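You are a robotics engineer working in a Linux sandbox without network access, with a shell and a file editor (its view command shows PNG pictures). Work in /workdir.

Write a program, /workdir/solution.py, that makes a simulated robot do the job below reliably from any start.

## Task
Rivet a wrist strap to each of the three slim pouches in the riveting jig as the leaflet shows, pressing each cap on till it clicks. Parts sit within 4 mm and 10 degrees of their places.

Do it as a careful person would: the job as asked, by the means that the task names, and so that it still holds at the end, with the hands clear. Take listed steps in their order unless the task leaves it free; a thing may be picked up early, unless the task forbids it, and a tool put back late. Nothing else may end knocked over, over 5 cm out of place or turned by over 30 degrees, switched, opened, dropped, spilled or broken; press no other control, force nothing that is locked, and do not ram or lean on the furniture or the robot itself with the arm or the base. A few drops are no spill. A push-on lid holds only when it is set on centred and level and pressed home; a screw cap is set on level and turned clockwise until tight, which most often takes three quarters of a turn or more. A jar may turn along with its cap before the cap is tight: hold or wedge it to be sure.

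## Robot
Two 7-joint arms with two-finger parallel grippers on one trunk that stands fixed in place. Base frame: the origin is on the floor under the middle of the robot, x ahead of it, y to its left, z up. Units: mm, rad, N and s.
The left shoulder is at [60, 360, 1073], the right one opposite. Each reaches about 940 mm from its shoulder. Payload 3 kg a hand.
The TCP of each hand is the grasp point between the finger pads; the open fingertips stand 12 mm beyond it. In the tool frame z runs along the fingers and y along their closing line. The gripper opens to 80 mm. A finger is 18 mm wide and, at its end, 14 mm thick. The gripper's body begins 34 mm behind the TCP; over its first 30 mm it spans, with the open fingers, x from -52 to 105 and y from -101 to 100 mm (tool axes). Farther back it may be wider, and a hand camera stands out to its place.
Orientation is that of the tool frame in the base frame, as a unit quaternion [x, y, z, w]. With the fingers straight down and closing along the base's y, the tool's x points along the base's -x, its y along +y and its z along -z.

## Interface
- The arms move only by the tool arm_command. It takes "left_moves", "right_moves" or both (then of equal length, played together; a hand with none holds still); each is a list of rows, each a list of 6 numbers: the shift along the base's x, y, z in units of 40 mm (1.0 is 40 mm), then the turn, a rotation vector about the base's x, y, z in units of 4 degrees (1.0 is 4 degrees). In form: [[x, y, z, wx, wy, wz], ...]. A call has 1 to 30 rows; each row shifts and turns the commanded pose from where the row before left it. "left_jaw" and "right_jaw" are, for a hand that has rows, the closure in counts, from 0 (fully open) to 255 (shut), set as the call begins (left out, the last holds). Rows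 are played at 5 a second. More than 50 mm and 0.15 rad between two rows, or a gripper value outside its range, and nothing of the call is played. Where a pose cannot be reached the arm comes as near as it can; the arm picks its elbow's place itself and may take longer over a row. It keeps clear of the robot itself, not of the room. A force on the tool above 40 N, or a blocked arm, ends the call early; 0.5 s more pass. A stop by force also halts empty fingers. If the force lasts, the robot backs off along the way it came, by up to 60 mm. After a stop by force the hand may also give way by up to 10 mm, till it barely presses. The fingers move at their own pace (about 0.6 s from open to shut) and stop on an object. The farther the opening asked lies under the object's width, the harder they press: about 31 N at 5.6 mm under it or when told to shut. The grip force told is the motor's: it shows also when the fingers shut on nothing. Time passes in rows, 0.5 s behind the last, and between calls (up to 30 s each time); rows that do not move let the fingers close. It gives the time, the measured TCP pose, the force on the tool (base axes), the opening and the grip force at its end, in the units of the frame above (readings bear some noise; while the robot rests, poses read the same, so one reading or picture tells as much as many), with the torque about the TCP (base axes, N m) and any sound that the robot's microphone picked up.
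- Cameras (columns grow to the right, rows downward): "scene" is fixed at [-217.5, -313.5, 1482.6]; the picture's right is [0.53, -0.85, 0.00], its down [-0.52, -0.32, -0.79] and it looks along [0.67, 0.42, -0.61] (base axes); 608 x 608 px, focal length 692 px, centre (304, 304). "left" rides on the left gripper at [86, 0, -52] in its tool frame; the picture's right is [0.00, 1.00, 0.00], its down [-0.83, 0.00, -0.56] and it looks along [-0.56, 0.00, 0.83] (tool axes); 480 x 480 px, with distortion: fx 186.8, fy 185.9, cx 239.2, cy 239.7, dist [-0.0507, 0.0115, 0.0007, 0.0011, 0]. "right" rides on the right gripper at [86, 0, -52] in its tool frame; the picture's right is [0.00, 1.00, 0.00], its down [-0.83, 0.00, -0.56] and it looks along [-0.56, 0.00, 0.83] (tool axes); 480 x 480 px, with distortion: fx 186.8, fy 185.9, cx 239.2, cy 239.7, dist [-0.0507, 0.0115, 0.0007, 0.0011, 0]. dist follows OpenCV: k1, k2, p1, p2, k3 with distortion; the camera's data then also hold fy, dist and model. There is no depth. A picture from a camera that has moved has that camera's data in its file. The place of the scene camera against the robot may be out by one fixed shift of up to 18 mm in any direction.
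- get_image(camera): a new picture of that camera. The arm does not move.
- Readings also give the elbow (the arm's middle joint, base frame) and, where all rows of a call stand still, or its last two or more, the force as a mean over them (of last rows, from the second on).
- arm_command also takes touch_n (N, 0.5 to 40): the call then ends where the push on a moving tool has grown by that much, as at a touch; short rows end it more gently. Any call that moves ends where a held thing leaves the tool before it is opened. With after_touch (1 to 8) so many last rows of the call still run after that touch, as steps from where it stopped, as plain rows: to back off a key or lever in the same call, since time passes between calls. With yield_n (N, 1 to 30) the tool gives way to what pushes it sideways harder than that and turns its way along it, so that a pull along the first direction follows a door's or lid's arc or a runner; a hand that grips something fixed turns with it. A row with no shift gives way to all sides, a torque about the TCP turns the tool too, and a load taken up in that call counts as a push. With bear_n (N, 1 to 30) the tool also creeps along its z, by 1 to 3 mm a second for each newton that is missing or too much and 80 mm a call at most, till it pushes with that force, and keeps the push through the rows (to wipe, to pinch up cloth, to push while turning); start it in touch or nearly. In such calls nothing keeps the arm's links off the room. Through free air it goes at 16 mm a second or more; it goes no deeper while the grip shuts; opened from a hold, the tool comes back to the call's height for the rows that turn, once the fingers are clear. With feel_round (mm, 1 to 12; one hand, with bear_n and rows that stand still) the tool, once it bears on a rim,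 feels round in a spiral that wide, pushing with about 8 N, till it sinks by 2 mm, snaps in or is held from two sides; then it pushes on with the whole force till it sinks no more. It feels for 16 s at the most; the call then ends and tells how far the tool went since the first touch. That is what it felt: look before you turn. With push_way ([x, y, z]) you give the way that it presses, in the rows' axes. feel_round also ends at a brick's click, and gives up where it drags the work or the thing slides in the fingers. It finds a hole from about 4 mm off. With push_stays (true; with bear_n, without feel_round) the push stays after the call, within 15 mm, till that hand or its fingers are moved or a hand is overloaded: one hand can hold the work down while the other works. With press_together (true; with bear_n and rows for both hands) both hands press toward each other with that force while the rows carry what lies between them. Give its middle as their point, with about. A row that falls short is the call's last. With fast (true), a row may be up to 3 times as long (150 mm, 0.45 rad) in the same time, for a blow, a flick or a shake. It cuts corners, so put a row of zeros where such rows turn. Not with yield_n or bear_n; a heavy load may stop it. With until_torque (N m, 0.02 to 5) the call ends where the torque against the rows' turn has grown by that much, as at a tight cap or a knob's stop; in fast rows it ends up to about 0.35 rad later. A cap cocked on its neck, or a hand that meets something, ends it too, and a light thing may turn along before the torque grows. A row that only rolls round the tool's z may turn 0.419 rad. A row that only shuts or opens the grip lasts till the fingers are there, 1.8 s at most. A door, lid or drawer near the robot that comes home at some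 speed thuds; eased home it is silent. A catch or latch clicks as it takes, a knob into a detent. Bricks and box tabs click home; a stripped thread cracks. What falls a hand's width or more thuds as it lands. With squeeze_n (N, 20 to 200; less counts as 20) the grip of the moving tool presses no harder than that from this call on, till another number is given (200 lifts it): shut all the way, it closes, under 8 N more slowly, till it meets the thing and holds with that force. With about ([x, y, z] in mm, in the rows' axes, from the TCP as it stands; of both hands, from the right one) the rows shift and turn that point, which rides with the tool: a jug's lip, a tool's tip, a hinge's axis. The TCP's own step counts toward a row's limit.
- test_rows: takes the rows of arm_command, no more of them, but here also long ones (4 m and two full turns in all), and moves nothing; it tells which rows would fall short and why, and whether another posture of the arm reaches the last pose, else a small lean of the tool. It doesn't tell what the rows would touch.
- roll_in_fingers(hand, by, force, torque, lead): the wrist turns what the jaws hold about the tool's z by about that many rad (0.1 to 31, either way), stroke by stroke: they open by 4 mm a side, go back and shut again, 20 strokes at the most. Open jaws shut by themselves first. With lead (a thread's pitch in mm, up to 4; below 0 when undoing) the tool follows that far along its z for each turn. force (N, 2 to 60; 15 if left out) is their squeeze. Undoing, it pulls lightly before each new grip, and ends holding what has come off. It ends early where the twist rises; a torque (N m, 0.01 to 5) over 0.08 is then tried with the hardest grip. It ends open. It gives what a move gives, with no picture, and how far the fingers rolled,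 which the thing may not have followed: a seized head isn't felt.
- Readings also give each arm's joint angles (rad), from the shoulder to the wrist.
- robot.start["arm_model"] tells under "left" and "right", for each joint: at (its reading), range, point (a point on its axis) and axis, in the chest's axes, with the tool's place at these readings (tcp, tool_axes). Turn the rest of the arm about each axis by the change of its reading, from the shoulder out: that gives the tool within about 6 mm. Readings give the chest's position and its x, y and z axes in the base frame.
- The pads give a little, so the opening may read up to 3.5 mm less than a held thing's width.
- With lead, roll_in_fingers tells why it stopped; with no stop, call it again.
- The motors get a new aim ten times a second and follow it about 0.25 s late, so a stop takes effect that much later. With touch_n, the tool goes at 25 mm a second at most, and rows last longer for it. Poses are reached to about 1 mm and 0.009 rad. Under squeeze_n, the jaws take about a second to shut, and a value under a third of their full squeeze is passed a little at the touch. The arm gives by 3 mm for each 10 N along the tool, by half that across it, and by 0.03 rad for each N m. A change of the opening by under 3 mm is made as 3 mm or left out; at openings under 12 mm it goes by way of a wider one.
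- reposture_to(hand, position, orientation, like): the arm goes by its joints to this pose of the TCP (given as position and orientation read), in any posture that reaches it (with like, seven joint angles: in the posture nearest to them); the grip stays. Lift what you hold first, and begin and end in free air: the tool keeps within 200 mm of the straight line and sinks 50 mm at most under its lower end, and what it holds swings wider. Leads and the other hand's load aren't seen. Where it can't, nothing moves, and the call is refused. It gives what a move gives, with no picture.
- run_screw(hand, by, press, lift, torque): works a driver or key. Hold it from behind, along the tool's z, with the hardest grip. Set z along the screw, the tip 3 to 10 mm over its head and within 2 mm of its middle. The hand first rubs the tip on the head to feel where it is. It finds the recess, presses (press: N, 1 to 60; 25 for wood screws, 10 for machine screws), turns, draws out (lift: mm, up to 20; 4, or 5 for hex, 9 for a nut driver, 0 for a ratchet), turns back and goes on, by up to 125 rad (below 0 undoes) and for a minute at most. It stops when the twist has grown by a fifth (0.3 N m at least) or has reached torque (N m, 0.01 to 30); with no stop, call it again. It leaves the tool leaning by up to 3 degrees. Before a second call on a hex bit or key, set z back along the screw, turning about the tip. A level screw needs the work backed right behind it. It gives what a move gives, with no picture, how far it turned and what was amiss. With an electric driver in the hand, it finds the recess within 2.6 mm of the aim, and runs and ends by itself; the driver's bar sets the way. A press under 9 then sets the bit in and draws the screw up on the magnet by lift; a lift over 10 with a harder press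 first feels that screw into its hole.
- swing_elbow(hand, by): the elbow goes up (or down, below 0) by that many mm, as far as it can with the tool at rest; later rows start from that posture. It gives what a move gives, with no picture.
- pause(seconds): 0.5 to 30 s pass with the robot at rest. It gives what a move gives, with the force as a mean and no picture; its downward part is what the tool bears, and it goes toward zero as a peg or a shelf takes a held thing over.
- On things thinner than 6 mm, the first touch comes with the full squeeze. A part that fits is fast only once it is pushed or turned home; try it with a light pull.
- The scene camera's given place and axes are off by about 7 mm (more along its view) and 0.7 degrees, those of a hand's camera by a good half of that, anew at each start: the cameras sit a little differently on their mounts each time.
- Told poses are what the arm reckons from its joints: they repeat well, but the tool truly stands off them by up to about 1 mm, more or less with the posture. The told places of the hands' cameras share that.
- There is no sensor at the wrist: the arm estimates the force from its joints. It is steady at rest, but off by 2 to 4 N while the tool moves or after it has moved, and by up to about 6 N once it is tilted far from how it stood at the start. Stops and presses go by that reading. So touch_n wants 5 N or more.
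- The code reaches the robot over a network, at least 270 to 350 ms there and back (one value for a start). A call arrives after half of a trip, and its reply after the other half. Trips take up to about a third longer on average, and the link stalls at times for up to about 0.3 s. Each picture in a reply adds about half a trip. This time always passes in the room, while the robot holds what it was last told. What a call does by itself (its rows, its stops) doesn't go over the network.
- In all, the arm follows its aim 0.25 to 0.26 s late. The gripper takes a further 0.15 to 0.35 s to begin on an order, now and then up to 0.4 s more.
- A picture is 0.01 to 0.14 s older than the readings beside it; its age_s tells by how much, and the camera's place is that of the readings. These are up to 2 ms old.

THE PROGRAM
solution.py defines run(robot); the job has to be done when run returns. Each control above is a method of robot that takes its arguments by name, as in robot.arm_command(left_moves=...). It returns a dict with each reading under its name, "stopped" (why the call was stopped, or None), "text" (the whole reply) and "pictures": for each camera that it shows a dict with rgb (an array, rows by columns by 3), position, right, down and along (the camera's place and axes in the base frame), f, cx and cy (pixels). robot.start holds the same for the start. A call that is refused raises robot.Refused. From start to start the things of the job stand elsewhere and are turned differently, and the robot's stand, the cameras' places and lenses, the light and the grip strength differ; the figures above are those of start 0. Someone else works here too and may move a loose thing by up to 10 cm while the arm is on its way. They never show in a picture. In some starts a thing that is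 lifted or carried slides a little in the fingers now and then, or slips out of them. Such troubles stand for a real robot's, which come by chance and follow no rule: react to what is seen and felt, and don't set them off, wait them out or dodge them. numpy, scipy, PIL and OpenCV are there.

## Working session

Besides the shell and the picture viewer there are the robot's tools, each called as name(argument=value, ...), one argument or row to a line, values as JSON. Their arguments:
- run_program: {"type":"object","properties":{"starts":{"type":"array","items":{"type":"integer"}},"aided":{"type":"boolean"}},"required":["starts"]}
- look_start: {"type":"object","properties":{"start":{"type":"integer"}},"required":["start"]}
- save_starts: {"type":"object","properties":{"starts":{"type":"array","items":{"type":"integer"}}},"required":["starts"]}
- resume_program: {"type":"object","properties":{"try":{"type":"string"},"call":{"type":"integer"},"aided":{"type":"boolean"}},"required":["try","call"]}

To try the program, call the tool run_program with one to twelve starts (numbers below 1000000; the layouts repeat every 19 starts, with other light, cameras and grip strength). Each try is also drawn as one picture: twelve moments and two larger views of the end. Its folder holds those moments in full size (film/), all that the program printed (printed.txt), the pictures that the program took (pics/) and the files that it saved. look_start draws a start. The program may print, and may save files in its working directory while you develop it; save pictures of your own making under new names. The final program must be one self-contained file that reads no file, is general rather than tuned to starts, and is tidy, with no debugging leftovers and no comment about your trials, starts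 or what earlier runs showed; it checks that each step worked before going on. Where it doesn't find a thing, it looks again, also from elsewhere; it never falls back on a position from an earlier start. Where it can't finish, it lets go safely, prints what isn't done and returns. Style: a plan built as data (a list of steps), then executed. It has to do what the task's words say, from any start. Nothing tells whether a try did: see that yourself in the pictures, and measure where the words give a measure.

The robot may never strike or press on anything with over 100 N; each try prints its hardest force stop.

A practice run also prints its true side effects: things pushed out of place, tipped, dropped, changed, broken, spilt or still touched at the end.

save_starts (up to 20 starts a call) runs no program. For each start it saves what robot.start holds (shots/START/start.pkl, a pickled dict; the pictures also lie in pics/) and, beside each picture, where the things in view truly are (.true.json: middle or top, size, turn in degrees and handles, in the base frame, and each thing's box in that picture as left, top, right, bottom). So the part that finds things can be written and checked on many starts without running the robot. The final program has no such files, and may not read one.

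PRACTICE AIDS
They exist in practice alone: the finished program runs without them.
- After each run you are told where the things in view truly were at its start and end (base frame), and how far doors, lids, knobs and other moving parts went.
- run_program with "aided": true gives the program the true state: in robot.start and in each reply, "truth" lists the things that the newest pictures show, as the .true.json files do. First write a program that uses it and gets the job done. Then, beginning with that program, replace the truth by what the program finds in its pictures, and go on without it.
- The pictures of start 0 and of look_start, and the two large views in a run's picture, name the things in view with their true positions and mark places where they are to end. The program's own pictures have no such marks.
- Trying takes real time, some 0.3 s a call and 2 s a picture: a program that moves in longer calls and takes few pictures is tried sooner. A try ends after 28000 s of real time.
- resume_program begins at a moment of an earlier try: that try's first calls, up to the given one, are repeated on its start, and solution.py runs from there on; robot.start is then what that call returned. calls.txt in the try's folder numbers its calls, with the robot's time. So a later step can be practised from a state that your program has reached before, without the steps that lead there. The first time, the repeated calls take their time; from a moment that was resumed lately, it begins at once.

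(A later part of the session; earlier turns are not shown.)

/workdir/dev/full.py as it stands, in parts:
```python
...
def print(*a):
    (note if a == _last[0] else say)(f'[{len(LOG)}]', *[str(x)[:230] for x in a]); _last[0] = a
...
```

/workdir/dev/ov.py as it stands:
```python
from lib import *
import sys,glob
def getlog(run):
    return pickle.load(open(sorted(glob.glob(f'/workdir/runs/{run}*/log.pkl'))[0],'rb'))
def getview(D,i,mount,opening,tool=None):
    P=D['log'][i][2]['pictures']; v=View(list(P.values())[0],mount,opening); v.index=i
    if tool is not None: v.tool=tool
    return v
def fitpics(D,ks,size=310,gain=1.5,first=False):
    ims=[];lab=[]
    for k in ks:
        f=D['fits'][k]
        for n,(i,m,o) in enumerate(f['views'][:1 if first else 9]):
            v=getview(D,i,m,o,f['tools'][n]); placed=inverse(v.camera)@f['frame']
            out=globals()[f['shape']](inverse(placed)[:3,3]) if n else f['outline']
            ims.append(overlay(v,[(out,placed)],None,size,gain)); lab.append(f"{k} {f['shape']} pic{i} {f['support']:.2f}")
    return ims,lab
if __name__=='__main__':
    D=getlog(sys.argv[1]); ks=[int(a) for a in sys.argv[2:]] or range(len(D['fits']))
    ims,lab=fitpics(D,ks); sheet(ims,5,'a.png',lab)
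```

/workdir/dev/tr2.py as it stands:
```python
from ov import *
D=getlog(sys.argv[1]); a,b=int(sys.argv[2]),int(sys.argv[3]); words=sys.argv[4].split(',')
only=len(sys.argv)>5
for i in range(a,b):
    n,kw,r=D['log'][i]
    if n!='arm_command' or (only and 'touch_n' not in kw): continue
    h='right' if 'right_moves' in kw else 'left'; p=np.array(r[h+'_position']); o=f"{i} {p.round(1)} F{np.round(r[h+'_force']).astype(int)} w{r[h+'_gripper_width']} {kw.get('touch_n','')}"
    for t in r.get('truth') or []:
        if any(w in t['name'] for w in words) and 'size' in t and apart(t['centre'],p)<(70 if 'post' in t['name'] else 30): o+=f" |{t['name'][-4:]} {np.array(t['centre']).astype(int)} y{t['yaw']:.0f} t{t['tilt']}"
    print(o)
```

run_program(
  starts=[63,68,74,76,77,78,79,80],
  aided=true,
)

```text
start 63: the program ran to its end; ended at 723 s after 391 calls; force stops 0; side effects: none; picture: runs/025_start63/film.png
truly, at the start (base frame, mm): rivet post middle [709.0, -77.0, 747.0], turned 76.0 degrees; slim pouch middle [453.0, 379.0, 751.0], turned -167.0 degrees; short strap tab middle [484.0, -90.0, 763.0], turned -180.0 degrees; rivet post middle [506.0, -267.0, 747.0], turned 166.0 degrees; slim pouch middle [447.0, 494.0, 751.0], turned -170.0 degrees; short strap tab middle [484.0, -140.0, 763.0], turned -180.0 degrees; rivet post middle [550.0, -261.0, 747.0], turned 176.0 degrees; slim pouch middle [435.0, 617.0, 751.0], turned -27.0 degrees; short strap tab middle [484.0, -190.0, 763.0], turned -180.0 degrees; rivet cap middle [602.0, -90.0, 763.0], turned -90.0 degrees; rivet cap middle [602.0, -140.0, 763.0], turned -90.0 degrees; rivet cap middle [602.0, -190.0, 763.0], turned -90.0 degrees; strap leaflet middle [684.0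, 165.0, 888.0], turned -90.0 degrees; short wrist strap middle [394.0, -190.0, 751.0]; rivet board middle [540.0, -140.0, 751.0], turned -90.0 degrees; riveting jig middle [515.0, 165.0, 754.0], turned -90.0 degrees
truly, at the end (base frame, mm): slim pouch middle [533.0, 270.0, 761.0], turned 179.0 degrees; short strap tab middle [448.0, 261.0, 765.0], turned 180.0 degrees; rivet post middle [470.0, 165.0, 764.0], turned 166.0 degrees; slim pouch middle [533.0, 175.0, 761.0], turned 180.0 degrees; short strap tab middle [448.0, 165.0, 765.0], turned 180.0 degrees; slim pouch middle [533.0, 80.0, 761.0], turned 179.0 degrees; short strap tab middle [448.0, 70.0, 765.0], turned -180.0 degrees; rivet cap middle [470.0, 260.0, 770.0], turned -90.0 degrees; rivet cap middle [470.0, 165.0, 770.0], turned -90.0 degrees; rivet cap middle [470.0, 70.0, 770.0], turned -90.0 degrees; short wrist strap middle [359.0, 261.0, 752.0]
[392] All three straps are riveted.
calls 392 pictures 74 sim 722.6 real 631

start 68: the program ran to its end; ended at 600 s after 335 calls; force stops 0; side effects: none; picture: runs/025_start68/film.png
truly, at the start (base frame, mm): rivet post middle [453.0, -121.0, 756.0], turned 152.0 degrees; slim pouch middle [481.0, 342.0, 751.0], turned -167.0 degrees; short strap tab middle [362.0, -158.0, 763.0], turned -174.0 degrees; rivet post middle [530.0, -150.0, 744.0], turned 115.0 degrees; slim pouch middle [641.0, 444.0, 751.0], turned -174.0 degrees; short strap tab middle [367.0, -208.0, 763.0], turned -174.0 degrees; rivet post middle [582.0, -78.0, 747.0], turned -61.0 degrees; slim pouch middle [577.0, 576.0, 751.0], turned 52.0 degrees; short strap tab middle [372.0, -257.0, 763.0], turned -174.0 degrees; rivet cap middle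 [480.0, -146.0, 763.0], turned -84.0 degrees; rivet cap middle [485.0, -196.0, 763.0], turned -84.0 degrees; rivet cap middle [490.0, -246.0, 763.0], turned -84.0 degrees; strap leaflet middle [684.0, 115.0, 888.0], turned -90.0 degrees; riveting jig middle [515.0, 115.0, 754.0], turned -90.0 degrees; rivet board middle [423.0, -202.0, 751.0], turned -84.0 degrees; short wrist strap middle [285.0, -266.0, 744.0]
truly, at the end (base frame, mm): slim pouch middle [533.0, 220.0, 761.0], turned 179.0 degrees; rivet post middle [470.0, 20.0, 764.0], turned 168.0 degrees; slim pouch middle [533.0, 30.0, 761.0], turned 179.0 degrees; rivet post middle [470.0, 115.0, 764.0], turned -105.0 degrees; slim pouch middle [533.0, 125.0, 761.0], turned 180.0 degrees; short wrist strap middle [359.0, 210.0, 752.0]; rivet board middle [423.0, -202.0, 751.0], turned -84.0 degrees
[336] All three straps are riveted.
calls 336 pictures 68 sim 600.3 real 532

start 74: the program ran to its end; ended at 702 s after 377 calls; force stops 0; side effects: none; picture: runs/025_start74/film.png
truly, at the start (base frame, mm): rivet post middle [565.0, -39.0, 744.0], turned 52.0 degrees; slim pouch middle [474.0, 385.0, 751.0], turned -14.0 degrees; short strap tab middle [484.0, -90.0, 763.0], turned -180.0 degrees; rivet post middle [546.0, -17.0, 747.0], turned -124.0 degrees; slim pouch middle [499.0, 487.0, 751.0], turned -179.0 degrees; short strap tab middle [484.0, -140.0, 763.0], turned -180.0 degrees; rivet post middle [557.0, -272.0, 747.0], turned -51.0 degrees; slim pouch middle [570.0, 621.0, 751.0], turned 174.0 degrees; short strap tab middle [484.0, -190.0, 763.0], turned -180.0 degrees; rivet cap middle [602.0, -90.0, 763.0], turned -90.0 degrees; rivet cap middle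 [602.0, -140.0, 763.0], turned -90.0 degrees; rivet cap middle [602.0, -190.0, 763.0], turned -90.0 degrees; strap leaflet middle [684.0, 165.0, 888.0], turned -90.0 degrees; riveting jig middle [515.0, 165.0, 754.0], turned -90.0 degrees; rivet board middle [540.0, -140.0, 751.0], turned -90.0 degrees; short wrist strap middle [394.0, -190.0, 751.0]
truly, at the end (base frame, mm): slim pouch middle [533.0, 80.0, 761.0], turned 179.0 degrees; short strap tab middle [447.0, 260.0, 765.0], turned 180.0 degrees; slim pouch middle [533.0, 270.0, 761.0], turned 180.0 degrees; short strap tab middle [448.0, 165.0, 765.0], turned -180.0 degrees; rivet post middle [470.0, 165.0, 764.0], turned -45.0 degrees; slim pouch middle [533.0, 175.0, 761.0], turned 179.0 degrees; short strap tab middle [448.0, 70.0, 765.0], turned -179.0 degrees; rivet cap middle [470.0, 260.0, 770.0], turned -89.0 degrees; rivet cap middle [470.0, 165.0, 770.0], turned -90.0 degrees; rivet cap middle [470.0, 70.0, 770.0], turned -92.0 degrees; short wrist strap middle [358.0, 260.0, 752.0]
[378] All three straps are riveted.
calls 378 pictures 89 sim 701.4 real 588

start 76: the program ran to its end; ended at 919 s after 499 calls; force stops 0; side effects: none; picture: runs/025_start76/film.png
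truly, at the start (base frame, mm): rivet post middle [289.0, 116.0, 747.0], turned -100.0 degrees; slim pouch middle [453.0, 487.0, 751.0], turned -175.0 degrees; short strap tab middle [346.0, 9.0, 763.0], turned -176.0 degrees; rivet post middle [592.0, -124.0, 747.0], turned 124.0 degrees; slim pouch middle [522.0, 589.0, 751.0], turned 176.0 degrees; short strap tab middle [350.0, -41.0, 763.0], turned -176.0 degrees; rivet post middle [498.0, -48.0, 756.0], turned -77.0 degrees; slim pouch middle [391.0, 734.0, 751.0], turned 57.0 degrees; short strap tab middle [353.0, -91.0, 763.0], turned -176.0 degrees; rivet cap middle [465.0, 17.0, 763.0], turned -86.0 degrees; rivet cap middle [468.0, -33.0, 763.0], turned -86.0 degrees; rivet cap middle [471.0, -83.0, 763.0], turned -86.0 degrees; strap leaflet middle [634.0, 265.0, 888.0], turned -90.0 degrees; riveting jig middle [465.0, 265.0, 754.0], turned -90.0 degrees; rivet board middle [406.0, -37.0, 751.0], turned -86.0 degrees; short wrist strap middle [264.0, -97.0, 750.0]
truly, at the end (base frame, mm): slim pouch middle [483.0, 370.0, 761.0], turned 180.0 degrees; short strap tab middle [397.0, 360.0, 765.0], turned 180.0 degrees; rivet post middle [419.0, 170.0, 764.0], turned 126.0 degrees; slim pouch middle [483.0, 276.0, 761.0], turned 180.0 degrees; short strap tab middle [398.0, 265.0, 765.0], turned -179.0 degrees; slim pouch middle [465.0, 477.0, 751.0], turned 180.0 degrees; short strap tab middle [353.0, -91.0, 763.0], turned -176.0 degrees; rivet cap middle [420.0, 360.0, 770.0], turned -86.0 degrees; rivet cap middle [420.0, 265.0, 770.0], turned -86.0 degrees; rivet cap middle [471.0, -83.0, 763.0], turned -86.0 degrees; short wrist strap middle [308.0, 360.0, 752.0]; short wrist strap middle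 [309.0, 264.0, 752.0]; riveting jig middle [465.0, 265.0, 754.0], turned -90.0 degrees; strap leaflet middle [634.0, 265.0, 888.0], turned -90.0 degrees
[124] lay a pouch over the middle post: the post no longer stands in its anvil
[174] lay a pouch over the right post: the pouch slipped out of the fingers
[234] lay a pouch over the right post: the pouch does not go over its post
[435] lay a pouch over the right post: the pouch does not sit in the fingers as it should
[491] lay a pouch over the right post: the pouch does not go over its post
[500] Not done: lay a pouch over the right post; lay a strap tab over the right post; set a cap on the right post; press the right cap till it clicks
calls 500 pictures 74 sim 918.9 real 882

start 77: the program ran to its end; ended at 1146 s after 674 calls; force stops 0; side effects: none; picture: runs/025_start77/film.png
truly, at the start (base frame, mm): rivet post middle [650.0, -149.0, 747.0], turned -57.0 degrees; slim pouch middle [415.0, 442.0, 751.0], turned 172.0 degrees; short strap tab middle [406.0, -29.0, 763.0], turned -180.0 degrees; rivet post middle [315.0, 166.0, 747.0], turned 14.0 degrees; slim pouch middle [513.0, 532.0, 751.0], turned -179.0 degrees; short strap tab middle [406.0, -79.0, 763.0], turned -180.0 degrees; rivet post middle [488.0, -233.0, 747.0], turned 4.0 degrees; slim pouch middle [400.0, 721.0, 751.0], turned -176.0 degrees; short strap tab middle [406.0, -129.0, 763.0], turned -180.0 degrees; rivet cap middle [524.0, -29.0, 763.0], turned -90.0 degrees; rivet cap middle [524.0, -79.0, 763.0], turned -90.0 degrees; rivet cap middle [524.0, -129.0, 763.0], turned -90.0 degrees; strap leaflet middle [635.0, 215.0, 888.0], turned -90.0 degrees; rivet board middle [462.0, -79.0, 751.0],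 turned -90.0 degrees; short wrist strap middle [316.0, -129.0, 751.0]; short wrist strap middle [316.0, -79.0, 751.0]
truly, at the end (base frame, mm): slim pouch middle [483.0, 226.0, 761.0], turned -179.0 degrees; short strap tab middle [398.0, 310.0, 765.0], turned 180.0 degrees; slim pouch middle [483.0, 130.0, 761.0], turned 179.0 degrees; short strap tab middle [397.0, 215.0, 765.0], turned 179.0 degrees; rivet post middle [420.0, 120.0, 764.0], turned 8.0 degrees; slim pouch middle [483.0, 320.0, 761.0], turned 180.0 degrees; short strap tab middle [398.0, 120.0, 765.0], turned -180.0 degrees; rivet cap middle [420.0, 310.0, 770.0], turned -87.0 degrees; rivet cap middle [420.0, 215.0, 770.0], turned -91.0 degrees; short wrist strap middle [308.0, 310.0, 752.0]; short wrist strap middle [308.0, 215.0, 752.0]; riveting jig middle [465.0, 215.0, 754.0], turned -90.0 degrees
[216] lay a pouch over the left post: a pouch was no longer where it had been
[387] set a cap on the right post: the right arm did not arrive (out of reach)
[455] set a cap on the right post: the fingers did not get the cap
[533] set a cap on the right post: a cap was no longer where it had been
[603] set a cap on the right post: no cap can be got at
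[662] set a cap on the right post: the fingers did not get the cap
[675] Not done: set a cap on the right post; press the right cap till it clicks
calls 675 pictures 220 sim 1146.0 real 895

start 78: the program ran to its end; ended at 606 s after 332 calls; force stops 0; side effects: none; picture: runs/025_start78/film.png
truly, at the start (base frame, mm): rivet post middle [442.0, -161.0, 744.0], turned -148.0 degrees; slim pouch middle [590.0, 348.0, 751.0], turned -162.0 degrees; short strap tab middle [353.0, -239.0, 763.0], turned -165.0 degrees; rivet post middle [594.0, -278.0, 747.0], turned 172.0 degrees; slim pouch middle [368.0, 344.0, 751.0], turned -6.0 degrees; short strap tab middle [366.0, -287.0, 763.0], turned -165.0 degrees; rivet post middle [326.0, -212.0, 756.0], turned -74.0 degrees; slim pouch middle [431.0, 510.0, 751.0], turned 172.0 degrees; short strap tab middle [380.0, -335.0, 763.0], turned -165.0 degrees; rivet cap middle [467.0, -207.0, 763.0], turned -75.0 degrees; rivet cap middle [481.0, -256.0, 763.0], turned -75.0 degrees; rivet cap middle [494.0, -304.0, 763.0], turned -75.0 degrees; strap leaflet middle [635.0, 65.0, 888.0], turned -90.0 degrees; short wrist strap middle [293.0, -359.0, 751.0]; rivet board middle [421.0, -272.0, 751.0], turned -75.0 degrees; short wrist strap middle [280.0, -311.0, 751.0]
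truly, at the end (base frame, mm): slim pouch middle [483.0, -20.0, 761.0], turned 179.0 degrees; short strap tab middle [397.0, 160.0, 765.0], turned -180.0 degrees; rivet post middle [420.0, 66.0, 764.0], turned 164.0 degrees; slim pouch middle [482.0, 171.0, 761.0], turned 179.0 degrees; short strap tab middle [398.0, 65.0, 765.0], turned -179.0 degrees; rivet post middle [420.0, 161.0, 764.0], turned -15.0 degrees; slim pouch middle [483.0, 76.0, 761.0], turned 180.0 degrees; short strap tab middle [398.0, -30.0, 765.0], turned 180.0 degrees; rivet cap middle [420.0, 161.0, 770.0], turned -73.0 degrees; rivet cap middle [420.0, 66.0, 770.0], turned -73.0 degrees; rivet cap middle [420.0, -30.0, 770.0], turned -74.0 degrees; rivet board middle [421.0, -273.0, 751.0], turned -75.0 degrees
[83] set a post into the middle anvil: the post slipped out of the fingers
[333] All three straps are riveted.
calls 333 pictures 67 sim 605.4 real 559

start 79: the program ran to its end; ended at 484 s after 278 calls; force stops 0; side effects: none; picture: runs/025_start79/film.png
truly, at the start (base frame, mm): rivet post middle [623.0, -243.0, 747.0], turned 28.0 degrees; slim pouch middle [389.0, 336.0, 751.0], turned 169.0 degrees; short strap tab middle [434.0, -140.0, 763.0], turned -180.0 degrees; rivet post middle [277.0, -197.0, 747.0], turned -164.0 degrees; slim pouch middle [536.0, 443.0, 751.0], turned 165.0 degrees; short strap tab middle [434.0, -190.0, 763.0], turned -180.0 degrees; rivet post middle [482.0, -65.0, 747.0], turned -164.0 degrees; slim pouch middle [449.0, 597.0, 751.0], turned -164.0 degrees; short strap tab middle [434.0, -240.0, 763.0], turned -180.0 degrees; rivet cap middle [552.0, -140.0, 763.0], turned -90.0 degrees; rivet cap middle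 [552.0, -190.0, 763.0], turned -90.0 degrees; rivet cap middle [552.0, -240.0, 763.0], turned -90.0 degrees; strap leaflet middle [634.0, 115.0, 888.0], turned -90.0 degrees; riveting jig middle [465.0, 115.0, 754.0], turned -90.0 degrees; short wrist strap middle [344.0, -240.0, 751.0]; rivet board middle [490.0, -190.0, 751.0], turned -90.0 degrees
truly, at the end (base frame, mm): rivet post middle [420.0, 20.0, 764.0], turned 23.0 degrees; slim pouch middle [483.0, 221.0, 761.0], turned 179.0 degrees; short strap tab middle [398.0, 211.0, 765.0], turned 180.0 degrees; rivet post middle [420.0, 115.0, 764.0], turned -166.0 degrees; slim pouch middle [483.0, 125.0, 761.0], turned 179.0 degrees; short strap tab middle [398.0, 115.0, 765.0], turned 180.0 degrees; slim pouch middle [483.0, 31.0, 761.0], turned 179.0 degrees; short strap tab middle [398.0, 20.0, 765.0], turned -180.0 degrees; rivet cap middle [420.0, 210.0, 770.0], turned -87.0 degrees; rivet cap middle [420.0, 115.0, 770.0], turned -90.0 degrees; short wrist strap middle [309.0, 211.0, 752.0]
[103] lay a pouch over the middle post: a pouch was no longer where it had been
[279] All three straps are riveted.
calls 279 pictures 60 sim 483.6 real 457

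start 80: the program ran to its end; ended at 719 s after 409 calls; force stops 0; side effects: none; picture: runs/025_start80/film.png
truly, at the start (base frame, mm): rivet post middle [381.0, -365.0, 747.0], turned 15.0 degrees; slim pouch middle [427.0, 288.0, 751.0], turned 172.0 degrees; short strap tab middle [375.0, -200.0, 763.0], turned -175.0 degrees; rivet post middle [443.0, -122.0, 747.0], turned -104.0 degrees; slim pouch middle [589.0, 402.0, 751.0], turned 171.0 degrees; short strap tab middle [379.0, -250.0, 763.0], turned -175.0 degrees; rivet post middle [543.0, -179.0, 744.0], turned 109.0 degrees; slim pouch middle [354.0, 504.0, 751.0], turned 176.0 degrees; short strap tab middle [384.0, -300.0, 763.0], turned -175.0 degrees; rivet cap middle [493.0, -189.0, 763.0], turned -85.0 degrees; rivet cap middle [497.0, -239.0, 763.0], turned -85.0 degrees; rivet cap middle [502.0, -289.0, 763.0], turned -85.0 degrees; strap leaflet middle [635.0, 65.0, 888.0], turned -90.0 degrees; riveting jig middle [465.0, 65.0, 754.0], turned -90.0 degrees; rivet board middle [435.0, -245.0, 751.0], turned -85.0 degrees; short wrist strap middle [295.0, -308.0, 751.0]
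truly, at the end (base frame, mm): rivet post middle [420.0, 65.0, 764.0], turned 13.0 degrees; slim pouch middle [483.0, 170.0, 761.0], turned 180.0 degrees; short strap tab middle [398.0, 160.0, 765.0], turned 179.0 degrees; slim pouch middle [483.0, 75.0, 761.0], turned 179.0 degrees; short strap tab middle [398.0, 64.0, 765.0], turned -179.0 degrees; rivet post middle [420.0, -30.0, 764.0], turned -169.0 degrees; slim pouch middle [483.0, -20.0, 761.0], turned 179.0 degrees; short strap tab middle [398.0, -30.0, 765.0], turned -180.0 degrees; rivet cap middle [420.0, 160.0, 770.0], turned -84.0 degrees; rivet cap middle [420.0, 65.0, 770.0], turned -85.0 degrees; rivet cap middle [420.0, -30.0, 770.0], turned -84.0 degrees; rivet board middle [435.0, -245.0, 751.0], turned -85.0 degrees
[143] set a post into the middle anvil: the post does not go into its anvil
[410] All three straps are riveted.
calls 410 pictures 71 sim 718.9 real 641
```

```bash
cd /workdir && grep -v "^  #" runs/025_start76/notes.txt | awk '/== lay a pouch over the left/{f=1} f' | cut -c1-170 | head -120
```

```text
== lay a pouch over the left post (call 95)
grip pouch [391.48 469.47 740.17] left Grip(pose=array([445.09, 485.95, 755.17,   5.83,   0.  ]), opening=68, width=46.5, grade=0)
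  fit46 pouch_shape pics [97] at [391.6  469.75 740.17] yaw 6.0 lean 0.0 moved [0.11 0.27 0.  ] support 0.67
  fit47 post_shape pics [103] at [420.54 359.61 756.97] yaw 0.0 lean 0.0 moved [ 0.23 -0.   -0.  ] support 0.55
  fit48 <lambda> pics [103] at [437.39 361.53 778.18] yaw -0.3 lean 0.5 moved [0.45 2.2  0.32] support 0.82
height pouch 5.5 off [0.81 0.04] left
height pouch 5.5 off [0.41 0.44] left
height pouch 5.4 off [-0.46  0.84] left
height pouch 0.4 off [-0.46  0.07] left
  fit49 pouch_shape pics [114] at [420.02 358.93 750.17] yaw 0.4 lean 0.0 moved [-0.92 -0.88  0.  ] support 0.55
== lay a pouch over the middle post (call 115)
grip pouch [458.69 581.38 740.17] left Grip(pose=array([514.28, 588.76, 755.17,  -3.7 ,   0.  ]), opening=68, width=46.5, grade=0)
  fit50 pouch_shape pics [116] at [458.68 581.35 740.17] yaw -4.0 lean 0.0 moved [-0.01 -0.03  0.  ] support 0.65
  fit51 post_shape pics [123] at [420.16 264.62 756.97] yaw -0.0 lean 0.0 moved [-0.22  0.15  0.  ] support 0.35
[124] lay a pouch over the middle post: the post no longer stands in its anvil
== set a post into the middle anvil (call 124)
  fit52 pouch_shape pics [131] at [400.68 463.63 740.17] yaw -0.2 lean 0.0 moved [-0.63 -0.39  0.  ] support 0.70
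  fit53 pouch_shape pics [131] at [526.08 484.97 740.17] yaw 179.5 lean 0.0 moved [-0.88 -0.63  0.  ] support 0.50
  fit54 flap_shape pics [131] at [400.73 463.62 740.17] yaw 0.1 lean 0.0 moved [ 0.05 -0.01  0.  ] support 0.82
  fit55 flap_shape pics [131] at [525.99 484.67 740.17] yaw 179.7 lean 0.0 moved [-0.09 -0.3  -0.  ] support 0.38
examined pouch [464.13 474.81 740.17] -> [400.73 463.62 740.17] 0 0 0.8181818181818182
  fit56 post_shape pics [133, 135, 137] at [419.65 264.72 756.97] yaw 0.0 lean 0.0 moved [ 0.27  0.25 -0.  ] support 0.81
  fit57 post_shape pics [133, 135, 137] at [420.66 263.9  759.38] yaw 140.0 lean 37.4 moved [ 0.31  0.08 -1.45] support 0.46
  fit58 post_shape pics [133, 135, 137] at [426.67 264.98 760.65] yaw -179.8 lean 44.4 moved [ 0.71 -0.5  -0.18] support 0.42
  fit59 post_shape pics [133, 135, 137] at [420.03 265.63 760.48] yaw -119.9 lean 37.1 moved [-0.64 -0.06 -0.34] support 0.49
  fit60 post_shape pics [133, 135, 137] at [418.11 261.02 763.77] yaw -120.0 lean 109.0 moved [-0.38 -0.18  0.03] support 0.57
  fit61 post_shape pics [133, 135, 137] at [423.53 263.49 762.77] yaw -30.0 lean 109.0 moved [-0.13 -0.1  -0.97] support 0.46
  fit62 post_shape pics [133, 135, 137] at [417.75 268.06 763.37] yaw 120.0 lean 109.0 moved [ 0.26  0.31 -0.37] support 0.56
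examined post [420.38 264.47 756.97] -> [419.65 264.72 756.97] 0 0 0.8104348032780062
grip post [419.65 264.72 756.97] left Grip(pose=array([424.65, 264.72, 772.97,  -0.  ,   0.  ]), opening=20, width=3.4, grade=0)
  fit63 post_shape pics [139] at [419.08 264.59 756.97] yaw 0.0 lean 0.0 moved [-0.57 -0.13 -0.  ] support 0.85
  fit64 anvil_shape pics [144] at [420.   264.67 759.77] yaw 0.1 lean 0.0 moved [-0.16 -0.05  0.  ] support 0.80
  fit65 head_shape pics [144] at [419.9  264.58 780.25] yaw -0.1 lean 0.0 moved [-0.47 -0.32  0.  ] support 1.00
height post 3.1 off [-0.01 -0.01] left
height post 0.5 off [-0.81 -0.01] left
  fit66 post_shape pics [153] at [420.15 265.1  756.97] yaw 0.0 lean 0.0 moved [ 0.14  0.43 -0.  ] support 0.72
== lay a pouch over the middle post (call 154)
grip pouch [400.73 463.62 740.17] left Grip(pose=array([455.7 , 474.69, 755.17,   0.13,   0.  ]), opening=68, width=46.5, grade=0)
  fit67 pouch_shape pics [155] at [400.73 463.49 740.17] yaw -0.4 lean 0.0 moved [ 0.   -0.13  0.  ] support 0.69
  fit68 post_shape pics [161] at [420.28 264.83 756.97] yaw 0.0 lean 0.0 moved [ 0.28  0.17 -0.  ] support 0.46
  fit69 <lambda> pics [161] at [438.28 265.77 779.54] yaw 0.9 lean 0.1 moved [ 0.44  0.84 -0.27] support 0.74
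height pouch 0.5 off [ 0.2  -0.35] left
  fit70 pouch_shape pics [167] at [421.1  263.94 750.17] yaw 0.3 lean 0.0 moved [ 0.42 -1.09  0.  ] support 0.55
== lay a pouch over the right post (call 168)
grip pouch [415.95 791.55 740.17] left Grip(pose=array([ 394.9 ,  739.57,  755.17, -123.3 ,    0.  ]), opening=68, width=46.5, grade=0)
  fit71 pouch_shape pics [169] at [415.74 791.73 740.17] yaw -122.9 lean 0.0 moved [-0.21  0.18  0.  ] support 0.56
[174] lay a pouch over the right post: the pouch slipped out of the fingers
== lay a pouch over the right post (call 174)
  fit72 pouch_shape pics [183] at [351.21 652.23 740.17] yaw 65.0 lean 0.0 moved [-3.25 -0.5   0.  ] support 0.63
  fit73 pouch_shape pics [183] at [384.97 775.32 740.17] yaw -115.4 lean 0.0 moved [-0.26 -1.14  0.  ] support 0.71
  fit74 flap_shape pics [183] at [351.23 652.22 740.17] yaw 65.0 lean 0.0 moved [ 0.02 -0.02  0.  ] support 0.53
  fit75 flap_shape pics [183] at [385.06 775.27 740.17] yaw -115.3 lean 0.0 moved [ 0.09 -0.05  0.  ] support 0.68
examined pouch [369.85 714.6  740.17] -> [385.06 775.27 740.17] -115 0 0.6838952016526207
grip pouch [385.06 775.27 740.17] left Grip(pose=array([ 371.44,  720.87,  755.17, -115.32,    0.  ]), opening=68, width=46.5, grade=0)
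  fit76 pouch_shape pics [185] at [384.75 775.68 740.17] yaw -115.4 lean 0.0 moved [-0.31  0.41  0.  ] support 0.52
  fit77 post_shape pics [191] at [420.04 170.08 756.97] yaw -0.0 lean 0.0 moved [0.13 0.19 0.  ] support 0.53
  fit78 <lambda> pics [191] at [436.75 171.25 779.16] yaw 0.6 lean 0.4 moved [0.53 1.19 0.15] support 0.74
height pouch 5.8 off [ 0.99 -0.31] left
height pouch 5.5 off [ 0.99 -0.41] left
height pouch 6.0 off [-0.22 -0.21] left
height pouch 5.8 off [ 0.76 -0.07] left
height pouch 5.8 off [ 0.15 -1.11] left
height pouch 5.8 off [ 0.15 -1.21] left
height pouch 5.6 off [0.58 0.12] left
height pouch 5.9 off [1.06 0.13] left
height pouch 5.8 off [-0.65 -0.78] left
height pouch 5.8 off [-0.47 -0.97] left
height pouch 5.6 off [ 1.02 -1.11] left
height pouch 5.5 off [ 1.32 -1.41] left
height pouch 5.5 off [0.23 1.03] left
height pouch 5.4 off [0.63 0.73] left
height pouch 5.8 off [-1.08 -1.21] left
height pouch 5.7 off [-0.58 -1.51] left
height pouch 5.3 off [1.83 0.23] left
height pouch 5.2 off [2.13 0.13] left
height pouch 5.7 off [-1.98  0.59] left
height pouch 5.6 off [-1.68  0.39] left
[234] lay a pouch over the right post: the pouch does not go over its post
== lay a pouch over the right post (call 234)
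  fit79 pouch_shape pics [241] at [400.65 463.78 740.17] yaw 0.7 lean 0.0 moved [-0.57 -1.49  0.  ] support 0.60
  fit80 pouch_shape pics [241] at [525.71 486.77 740.17] yaw -179.8 lean 0.0 moved [-1.02 -0.89  0.  ] support 0.65
  fit81 flap_shape pics [241] at [400.66 463.8  740.17] yaw 0.7 lean 0.0 moved [0.01 0.02 0.  ] support 0.63
  fit82 flap_shape pics [241] at [525.65 486.77 740.17] yaw -179.7 lean 0.0 moved [-0.06  0.   -0.  ] support 0.61
examined pouch [463.98 476.47 740.17] -> [400.66 463.8  740.17] 1 0 0.6321853320729891
grip pouch [400.66 463.8  740.17] left Grip(pose=array([455.51, 475.45, 755.17,   0.73,   0.  ]), opening=68, width=46.5, grade=0)
  fit83 pouch_shape pics [243] at [400.66 464.1  740.17] yaw 0.2 lean 0.0 moved [0.01 0.3  0.  ] support 0.63
  fit84 post_shape pics [249] at [419.75 169.19 756.97] yaw 0.0 lean 0.0 moved [-0.16 -0.7  -0.  ] support 0.70
  fit85 <lambda> pics [249] at [437.51 169.37 779.91] yaw 1.3 lean 0.3 moved [ 0.76  0.4  -0.32] support 0.75
height pouch 6.8 off [ 0.56 -1.06] left
height pouch 5.4 off [ 0.19 -0.59] left
height pouch 5.6 off [-0.48 -0.86] left
height pouch 5.3 off [ 0.29 -1.29] left
height pouch 5.3 off [ 0.72 -0.49] left
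height pouch 5.4 off [ 0.52 -1.39] left
height pouch 5.3 off [1.12 0.41] left
height pouch 5.3 off [1.32 0.31] left
height pouch 5.5 off [-0.78 -0.69] left
height pouch 5.3 off [-0.38 -0.89] left
height pouch 5.4 off [ 1.22 -0.69] left
height pouch 5.3 off [ 1.62 -0.99] left
height pouch 5.4 off [-0.41  0.61] left
height pouch 5.4 off [-0.01  0.41] left
height pouch 5.4 off [-1.01 -0.99] left
height pouch 5.4 off [-0.61 -1.29] left
height pouch 5.2 off [1.22 0.24] left
height pouch 5.2 off [1.02 0.44] left
height pouch 5.4 off [-1.31 -0.04] left
height pouch 5.3 off [-1.61 -0.14] left
[292] lay a pouch over the right post: the pouch does not go over its post
== lay a strap tab over the left post (call 292)
  fit86 pouch_shape pics [299] at [400.85 463.03 740.17] yaw 0.5 lean 0.0 moved [-0.22 -2.14  0.  ] support 0.64
  fit87 pouch_shape pics [299] at [526.17 485.85 740.17] yaw -180.0 lean 0.0 moved [-0.37 -1.95  0.  ] support 0.61
  fit88 flap_shape pics [299] at [400.88 463.06 740.17] yaw 0.6 lean 0.0 moved [0.03 0.03 0.  ] support 0.72
  fit89 flap_shape pics [299] at [526.15 485.86 740.17] yaw -179.8 lean 0.0 moved [-0.03  0.01 -0.  ] support 0.60
examined pouch [463.81 476.49 740.17] -> [400.88 463.06 740.17] 1 0 0.7228816580521823
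grip tab [369.06   9.3  761.17] left Grip(pose=array([368.06,   9.23, 773.77,   4.02,   0.  ]), opening=32, width=20.8, grade=0)
  fit90 tab_shape pics [301] at [369.72   9.66 761.17] yaw 3.9 lean 0.0 moved [ 0.66  0.36 -0.  ] support 0.85
  fit91 bare_stem_shape pics [307] at [420.12 359.18 756.97] yaw 0.0 lean 0.0 moved [-0.19 -0.43 -0.  ] support 0.88
  fit92 tab_shape pics [307] at [420.17 339.62 785.42] yaw 0.3 lean 0.3 moved [ 0.57  0.04 -0.  ] support 0.55
height tab -0.2 off [-0.16 -0.07] left
```

```bash
cd /workdir && grep -E "^  #(16[89]|17[0-9]|18[0-9]|19[0-7]) " runs/025_start76/notes.txt | cut -c1-260; cd dev; python tr2.py 025_start76 186 200 pouch,post; python ov.py 025_start76 51 77 78 84 85 81 82 48 69
```

```text
  #168 t=298.4 l [395.0, 738.9, 792.8] F [-1.3, -1.1, -0.3] w 67.2 {'left_jaw': 38}  
  #170 t=301.6 l [394.6, 740.4, 755.6] F [-1.0, -2.1, 0.9] w 67.2 {'touch_n': 8}  
  #171 t=304.1 l [394.6, 740.4, 755.6] F [-0.9, -1.7, 0.9] w 46.3 {'left_jaw': 255}  
  #172 t=306.5 l [394.6, 740.4, 795.8] F [-0.1, -0.3, -0.6] w 0.0  stopped in row 3 (left hand): the held thing left the tool; the commanded pose is now the measured one 
  #173 t=307.9 l [394.6, 740.4, 795.8] F [-0.1, -0.2, -0.7] w 0.0 {'left_jaw': 255}  
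  #174 t=312.1 l [365.2, 793.1, 948.4] F [-0.7, -0.8, -0.3] w 79.9 {'left_jaw': 0}  
  #176 t=314.1 l [366.4, 673.3, 947.7] F [0.9, -0.4, 0.2] w 79.9 {'left_jaw': 0}  
  #178 t=316.2 l [467.2, 673.6, 946.8] F [-0.2, 0.4, -0.7] w 79.9 {'left_jaw': 0}  
  #180 t=318.1 l [466.6, 794.4, 948.0] F [-1.8, -1.6, -1.2] w 79.9 {'left_jaw': 0}  
  #182 t=320.6 l [385.2, 715.6, 837.8] F [0.4, 0.1, 0.8] w 30.0 {'left_jaw': 159}  
  #184 t=325.1 l [371.0, 721.7, 791.1] F [-1.6, -1.0, 0.5] w 67.9 {'left_jaw': 38}  
  #186 t=328.4 l [371.1, 721.6, 754.0] F [-0.7, -0.2, 1.6] w 67.9 {'touch_n': 8}  
  #187 t=331.0 l [370.9, 721.8, 754.5] F [-0.8, -0.2, 1.8] w 46.1 {'left_jaw': 255}  
  #188 t=332.4 l [370.0, 721.8, 794.9] F [-0.4, 0.3, -1.5] w 46.1   
  #189 t=338.6 l [486.5, 200.7, 794.2] F [-0.2, -0.5, -0.8] w 46.1   
  #190 t=340.3 l [490.8, 181.6, 793.6] F [-1.0, 0.3, -0.8] w 46.1 {'touch_n': 10}  
  #192 t=342.1 l [474.2, 179.6, 785.3] F [0.1, 0.2, -1.3] w 46.1   
  #193 t=343.6 l [475.0, 180.1, 780.4] F [-0.6, 0.6, -0.2] w 46.1   
  #194 t=346.7 l [475.7, 179.8, 770.8] F [-0.2, 0.6, -0.9] w 46.1 {'touch_n': 5} stopped in row 12 (left hand): the force on the tool changed by as much as was asked; the commanded pose now lies on the row's line, as far along as t 
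  #195 t=348.5 l [475.7, 179.7, 770.5] F [0.4, 0.9, 0.9] w 46.1 {'touch_n': 7} stopped in row 5 (left hand): the force on the tool changed by as much as was asked; the commanded pose now lies on the row's line, as far along as th 
  #196 t=349.7 l [474.8, 180.3, 780.5] F [0.1, -0.7, -0.8] w 46.1   
  #197 t=350.7 l [474.8, 180.3, 780.3] F [0.0, -0.7, -0.8] w 46.1   
186 [371.1 721.6 754. ] F[-1  0  2] w67.9 8 |ouch [368 714 751] y65 t180
187 [370.9 721.8 754.5] F[-1  0  2] w46.1  |ouch [367 714 751] y65 t180
188 [370.  721.8 794.9] F[ 0  0 -2] w46.1  |ouch [366 714 791] y65 t180
189 [486.5 200.7 794.2] F[ 0  0 -1] w46.1  |ouch [495 200 791] y176 t180
190 [490.8 181.6 793.6] F[-1  0 -1] w46.1 10 |ouch [499 182 790] y-180 t180
192 [474.2 179.6 785.3] F[ 0  0 -1] w46.1  |post [420 170 764] y130 t0 |ouch [483 180 782] y180 t180
193 [475.  180.1 780.4] F[-1  1  0] w46.1  |post [420 170 764] y130 t0 |ouch [483 180 777] y180 t180
194 [475.7 179.8 770.8] F[ 0  1 -1] w46.1 5 |post [420 170 764] y130 t0 |ouch [484 180 767] y180 t174
195 [475.7 179.7 770.5] F[0 1 1] w46.1 7 |post [420 170 764] y130 t0 |ouch [484 180 767] y180 t174
196 [474.8 180.3 780.5] F[ 0 -1 -1] w46.1  |post [419 170 764] y130 t0 |ouch [483 180 777] y180 t175
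197 [474.8 180.3 780.3] F[ 0 -1 -1] w46.1  |post [419 170 764] y130 t0 |ouch [483 180 776] y-180 t175
198 [474.3 180.3 771. ] F[-1  0  1] w46.1 5 |post [420 170 764] y130 t1 |ouch [482 180 767] y-180 t175
199 [475.4 179.9 770.8] F[-1  1  1] w46.1 7 |post [420 170 764] y130 t3 |ouch [483 180 767] y180 t174
```

View /workdir/tmp/a.png

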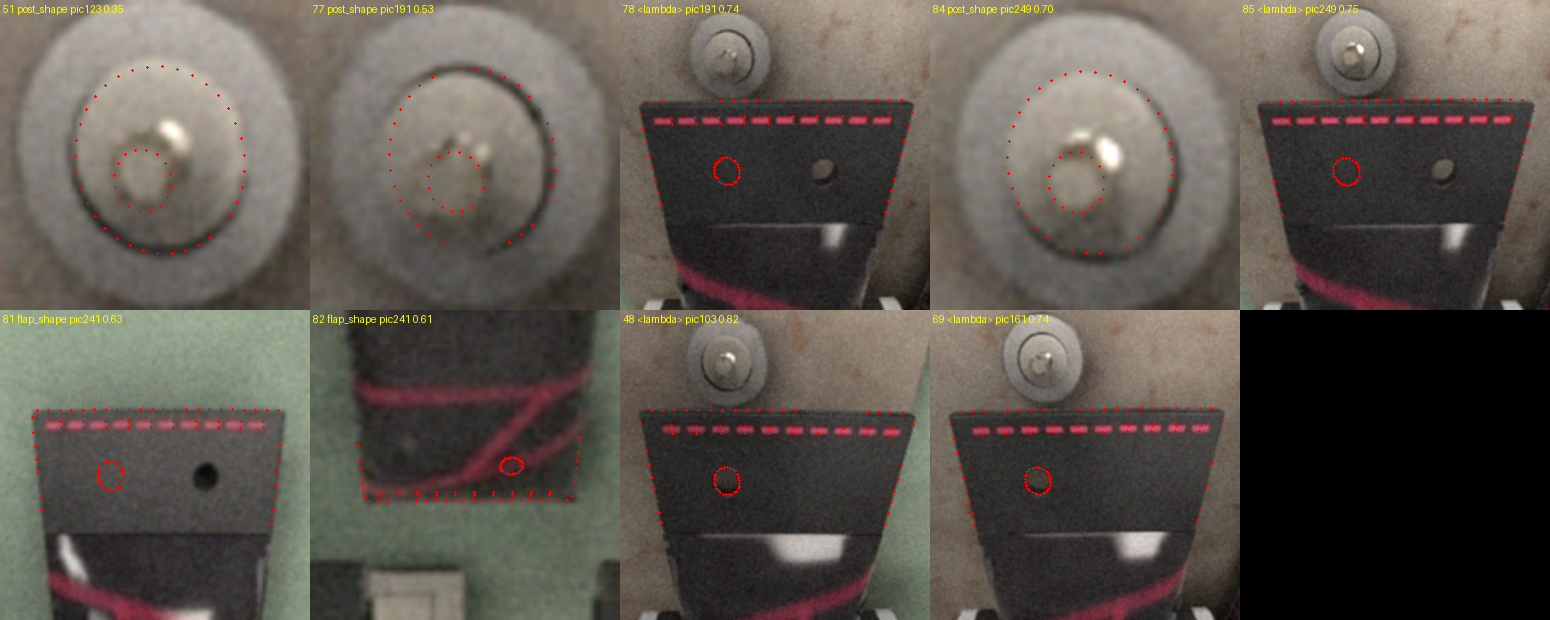

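```bash
cd /workdir/dev; cat > t48.py <<'E'
from ov import *
D=getlog(sys.argv[1]); a,b=int(sys.argv[2]),int(sys.argv[3]); w=sys.argv[4]
last=None
for i in [0]+list(range(a,b)):
    n,kw,r=D['log'][i]
    o=[(tuple(int(c) for c in t['centre']),int(t['yaw']),t.get('tilt')) for t in r.get('truth') or [] if w in t['name'] and 'size' in t]
    if o!=last: print(i,n,r.get('heard',''),o)
    last=o
E
python t48.py 025_start76 160 186 pouch; grep -E "^  #(7[6-9]|8[0-9]) |^\[|examined|^grip" ../runs/025_start78/notes.txt | cut -c1-220 | sed -n 1,40p; python t48.py 025_start78 74 100 post
```

```text
0 start  [((453, 487, 751), -175, 0), ((522, 589, 751), 176, 0), ((391, 734, 751), 57, 0)]
160 arm_command  [((482, 370, 761), 180, 0), ((501, 277, 790), -179, 0), ((391, 734, 751), 57, 0)]
161 get_image  [((482, 370, 761), 180, 0), ((501, 276, 791), -179, 0), ((391, 734, 751), 57, 0)]
162 arm_command  [((482, 370, 761), 180, 0), ((482, 275, 781), 180, 0), ((391, 734, 751), 57, 0)]
163 arm_command  [((482, 370, 761), 180, 0), ((484, 275, 775), -180, 0), ((391, 734, 751), 57, 0)]
164 arm_command  [((482, 370, 761), 180, 0), ((483, 275, 761), -180, 0), ((391, 734, 751), 57, 0)]
165 arm_command  [((482, 370, 761), 180, 0), ((483, 275, 761), 180, 0), ((391, 734, 751), 57, 0)]
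171 arm_command  [((482, 370, 761), 180, 0), ((483, 275, 761), 180, 0), ((390, 733, 751), 57, 0)]
172 arm_command  [((482, 370, 761), 180, 0), ((483, 275, 761), 180, 0), ((370, 714, 754), 66, 176)]
173 arm_command  [((482, 370, 761), 180, 0), ((483, 275, 761), 180, 0), ((368, 714, 751), 65, 180)]
examined pouch [370.32 345.06 740.1 ] -> [432.34 348.28 740.1 ] 175 0 0.75
examined pouch [430.11 510.14 740.1 ] -> [367.81 507.77 740.1 ] -8 0 0.7727272727272727
examined pouch [587.81 347.84 740.1 ] -> [533.48 318.48 740.1 ] 18 0 0.8690037635045743
examined post [ 442.95 -160.85  740.1 ] -> [ 444.04 -167.68  746.18] -75 109 0.6359546836632195
grip post [ 326.26 -211.8   749.1 ] left Grip(pose=array([ 328.76, -216.13,  765.1 ,  -60.  ,    0.  ]), opening=20, width=3.4, grade=0)
grip post [ 594.36 -279.1   740.1 ] right Grip(pose=array([ 599.36, -279.1 ,  756.1 ,    0.  ,    0.  ]), opening=20, width=3.4, grade=0)
  #77 t=136.2 r [599.7, -278.4, 756.1] F [1.7, 1.5, -0.8] w 20.5 {'touch_n': 8}  
  #78 t=138.3 r [599.7, -278.4, 756.3] F [1.8, 1.9, -0.3] w 3.5 {'right_jaw': 255}  
  #79 t=139.6 r [599.3, -278.8, 796.2] F [1.9, -0.6, -2.8] w 3.5   
  #80 t=141.2 r [527.5, -278.2, 796.3] F [3.3, -0.2, -2.0] w 3.5   
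  #81 t=143.9 r [475.3, -105.2, 795.9] F [2.4, 0.7, -0.1] w 0.0  stopped in row 10 (right hand): the held thing left the tool; the commanded pose is now the measured one 
  #82 t=145.3 r [475.2, -105.1, 796.0] F [2.4, 0.9, 0.0] w 0.0 {'right_jaw': 255}  
[83] set a post into the middle anvil: the post slipped out of the fingers
  #83 t=146.8 r [446.5, -45.8, 857.3] F [2.1, -0.1, -1.8] w 79.9 {'right_jaw': 0}  
  #85 t=148.8 r [447.2, -165.4, 858.9] F [2.2, 0.4, -0.1] w 79.9 {'right_jaw': 0}  
  #87 t=150.7 r [547.1, -164.7, 857.2] F [0.2, -2.4, -0.6] w 79.9 {'right_jaw': 0}  
  #89 t=152.8 r [547.2, -45.4, 858.0] F [-0.3, -0.8, -1.0] w 79.9 {'right_jaw': 0}  
grip post [ 477.74 -137.65  740.1 ] right Grip(pose=array([ 482.74, -137.65,  756.1 ,    0.  ,    0.  ]), opening=20, width=3.4, grade=0)
grip post [ 444.04 -167.68  746.18] right Grip(pose=array([ 443.09, -163.28,  755.22,  102.24,   45.  ]), opening=24, width=11.0, grade=1)
examined post [ 429.54 -141.16  740.1 ] -> [ 433.82 -144.37  740.1 ] 0 0 0.7860851117778753
grip post [ 433.82 -144.37  740.1 ] right Grip(pose=array([ 438.82, -144.37,  756.1 ,    0.  ,    0.  ]), opening=20, width=3.4, grade=0)
grip pouch [432.34 348.28 740.1 ] left Grip(pose=array([ 376.54,  342.64,  755.1 , -185.48,    0.  ]), opening=68, width=46.5, grade=0)
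grip pouch [367.81 507.77 740.1 ] left Grip(pose=array([423.8 , 510.77, 755.1 ,  -8.19,   0.  ]), opening=68, width=46.5, grade=0)
grip pouch [533.48 318.48 740.1 ] left Grip(pose=array([ 553.95,  336.52,  757.76, -162.26,   40.  ]), opening=68, width=46.5, grade=1)
examined pouch [553.55 335.25 740.1 ] -> [491.29 324.18 740.1 ] -1 0 0.7954545454545454
grip pouch [491.29 324.18 740.1 ] left Grip(pose=array([546.4 , 334.6 , 755.1 ,  -0.56,   0.  ]), opening=68, width=46.5, grade=0)
grip tab [ 374.69 -232.88  761.1 ] left Grip(pose=array([ 373.73, -233.14,  773.7 ,   15.35,    0.  ]), opening=32, width=20.8, grade=0)
grip tab [ 387.93 -281.1   761.1 ] right Grip(pose=array([ 386.96, -281.36,  773.7 ,   15.35,    0.  ]), opening=32, width=20.8, grade=0)
grip tab [ 401.17 -329.31  761.1 ] right Grip(pose=array([ 400.2 , -329.58,  773.7 ,   15.35,    0.  ]), opening=32, width=20.8, grade=0)
grip cap [ 467.07 -207.51  759.1 ] right Grip(pose=array([ 467.07, -207.51,  771.9 ,    0.  ,    0.  ]), opening=26, width=11.7, grade=0)
grip cap [ 480.31 -255.73  759.1 ] right Grip(pose=array([ 480.31, -255.73,  771.9 ,   -0.  ,    0.  ]), opening=26, width=11.7, grade=0)
grip cap [ 493.55 -303.94  759.1 ] right Grip(pose=array([ 493.55, -303.94,  771.9 ,    0.  ,    0.  ]), opening=26, width=11.7, grade=0)
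[333] All three straps are riveted.
0 start  [((442, -161, 744), -148, 109), ((594, -278, 747), 172, 0), ((326, -212, 756), -74, 0)]
74 arm_command  [((442, -161, 744), -148, 109), ((594, -278, 747), 172, 0), ((420, 160, 764), -14, 0)]
78 arm_command  [((442, -161, 744), -148, 109), ((594, -278, 747), 170, 0), ((420, 160, 764), -14, 0)]
79 arm_command  [((442, -161, 744), -148, 109), ((594, -279, 787), 170, 0), ((420, 160, 764), -14, 0)]
80 arm_command  [((442, -161, 744), -148, 109), ((522, -278, 786), 168, 0), ((420, 160, 764), -14, 0)]
81 arm_command  [((442, -161, 744), -148, 109), ((478, -138, 747), 167, 0), ((420, 160, 764), -14, 0)]
94 arm_command  [((442, -161, 744), -148, 109), ((478, -137, 747), 167, 0), ((420, 160, 764), -14, 0)]
95 arm_command  [((442, -161, 744), -148, 109), ((478, -137, 787), 167, 0), ((420, 160, 764), -14, 0)]
96 arm_command  [((442, -161, 744), -148, 109), ((420, 65, 787), 167, 0), ((420, 160, 764), -14, 0)]
97 get_image  [((442, -161, 744), -148, 109), ((420, 65, 788), 167, 0), ((420, 160, 764), -14, 0)]
98 arm_command  [((442, -161, 744), -148, 109), ((420, 65, 775), 167, 0), ((420, 160, 764), -14, 0)]
99 arm_command  [((442, -161, 744), -148, 109), ((420, 65, 770), 167, 0), ((420, 160, 764), -14, 0)]
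```

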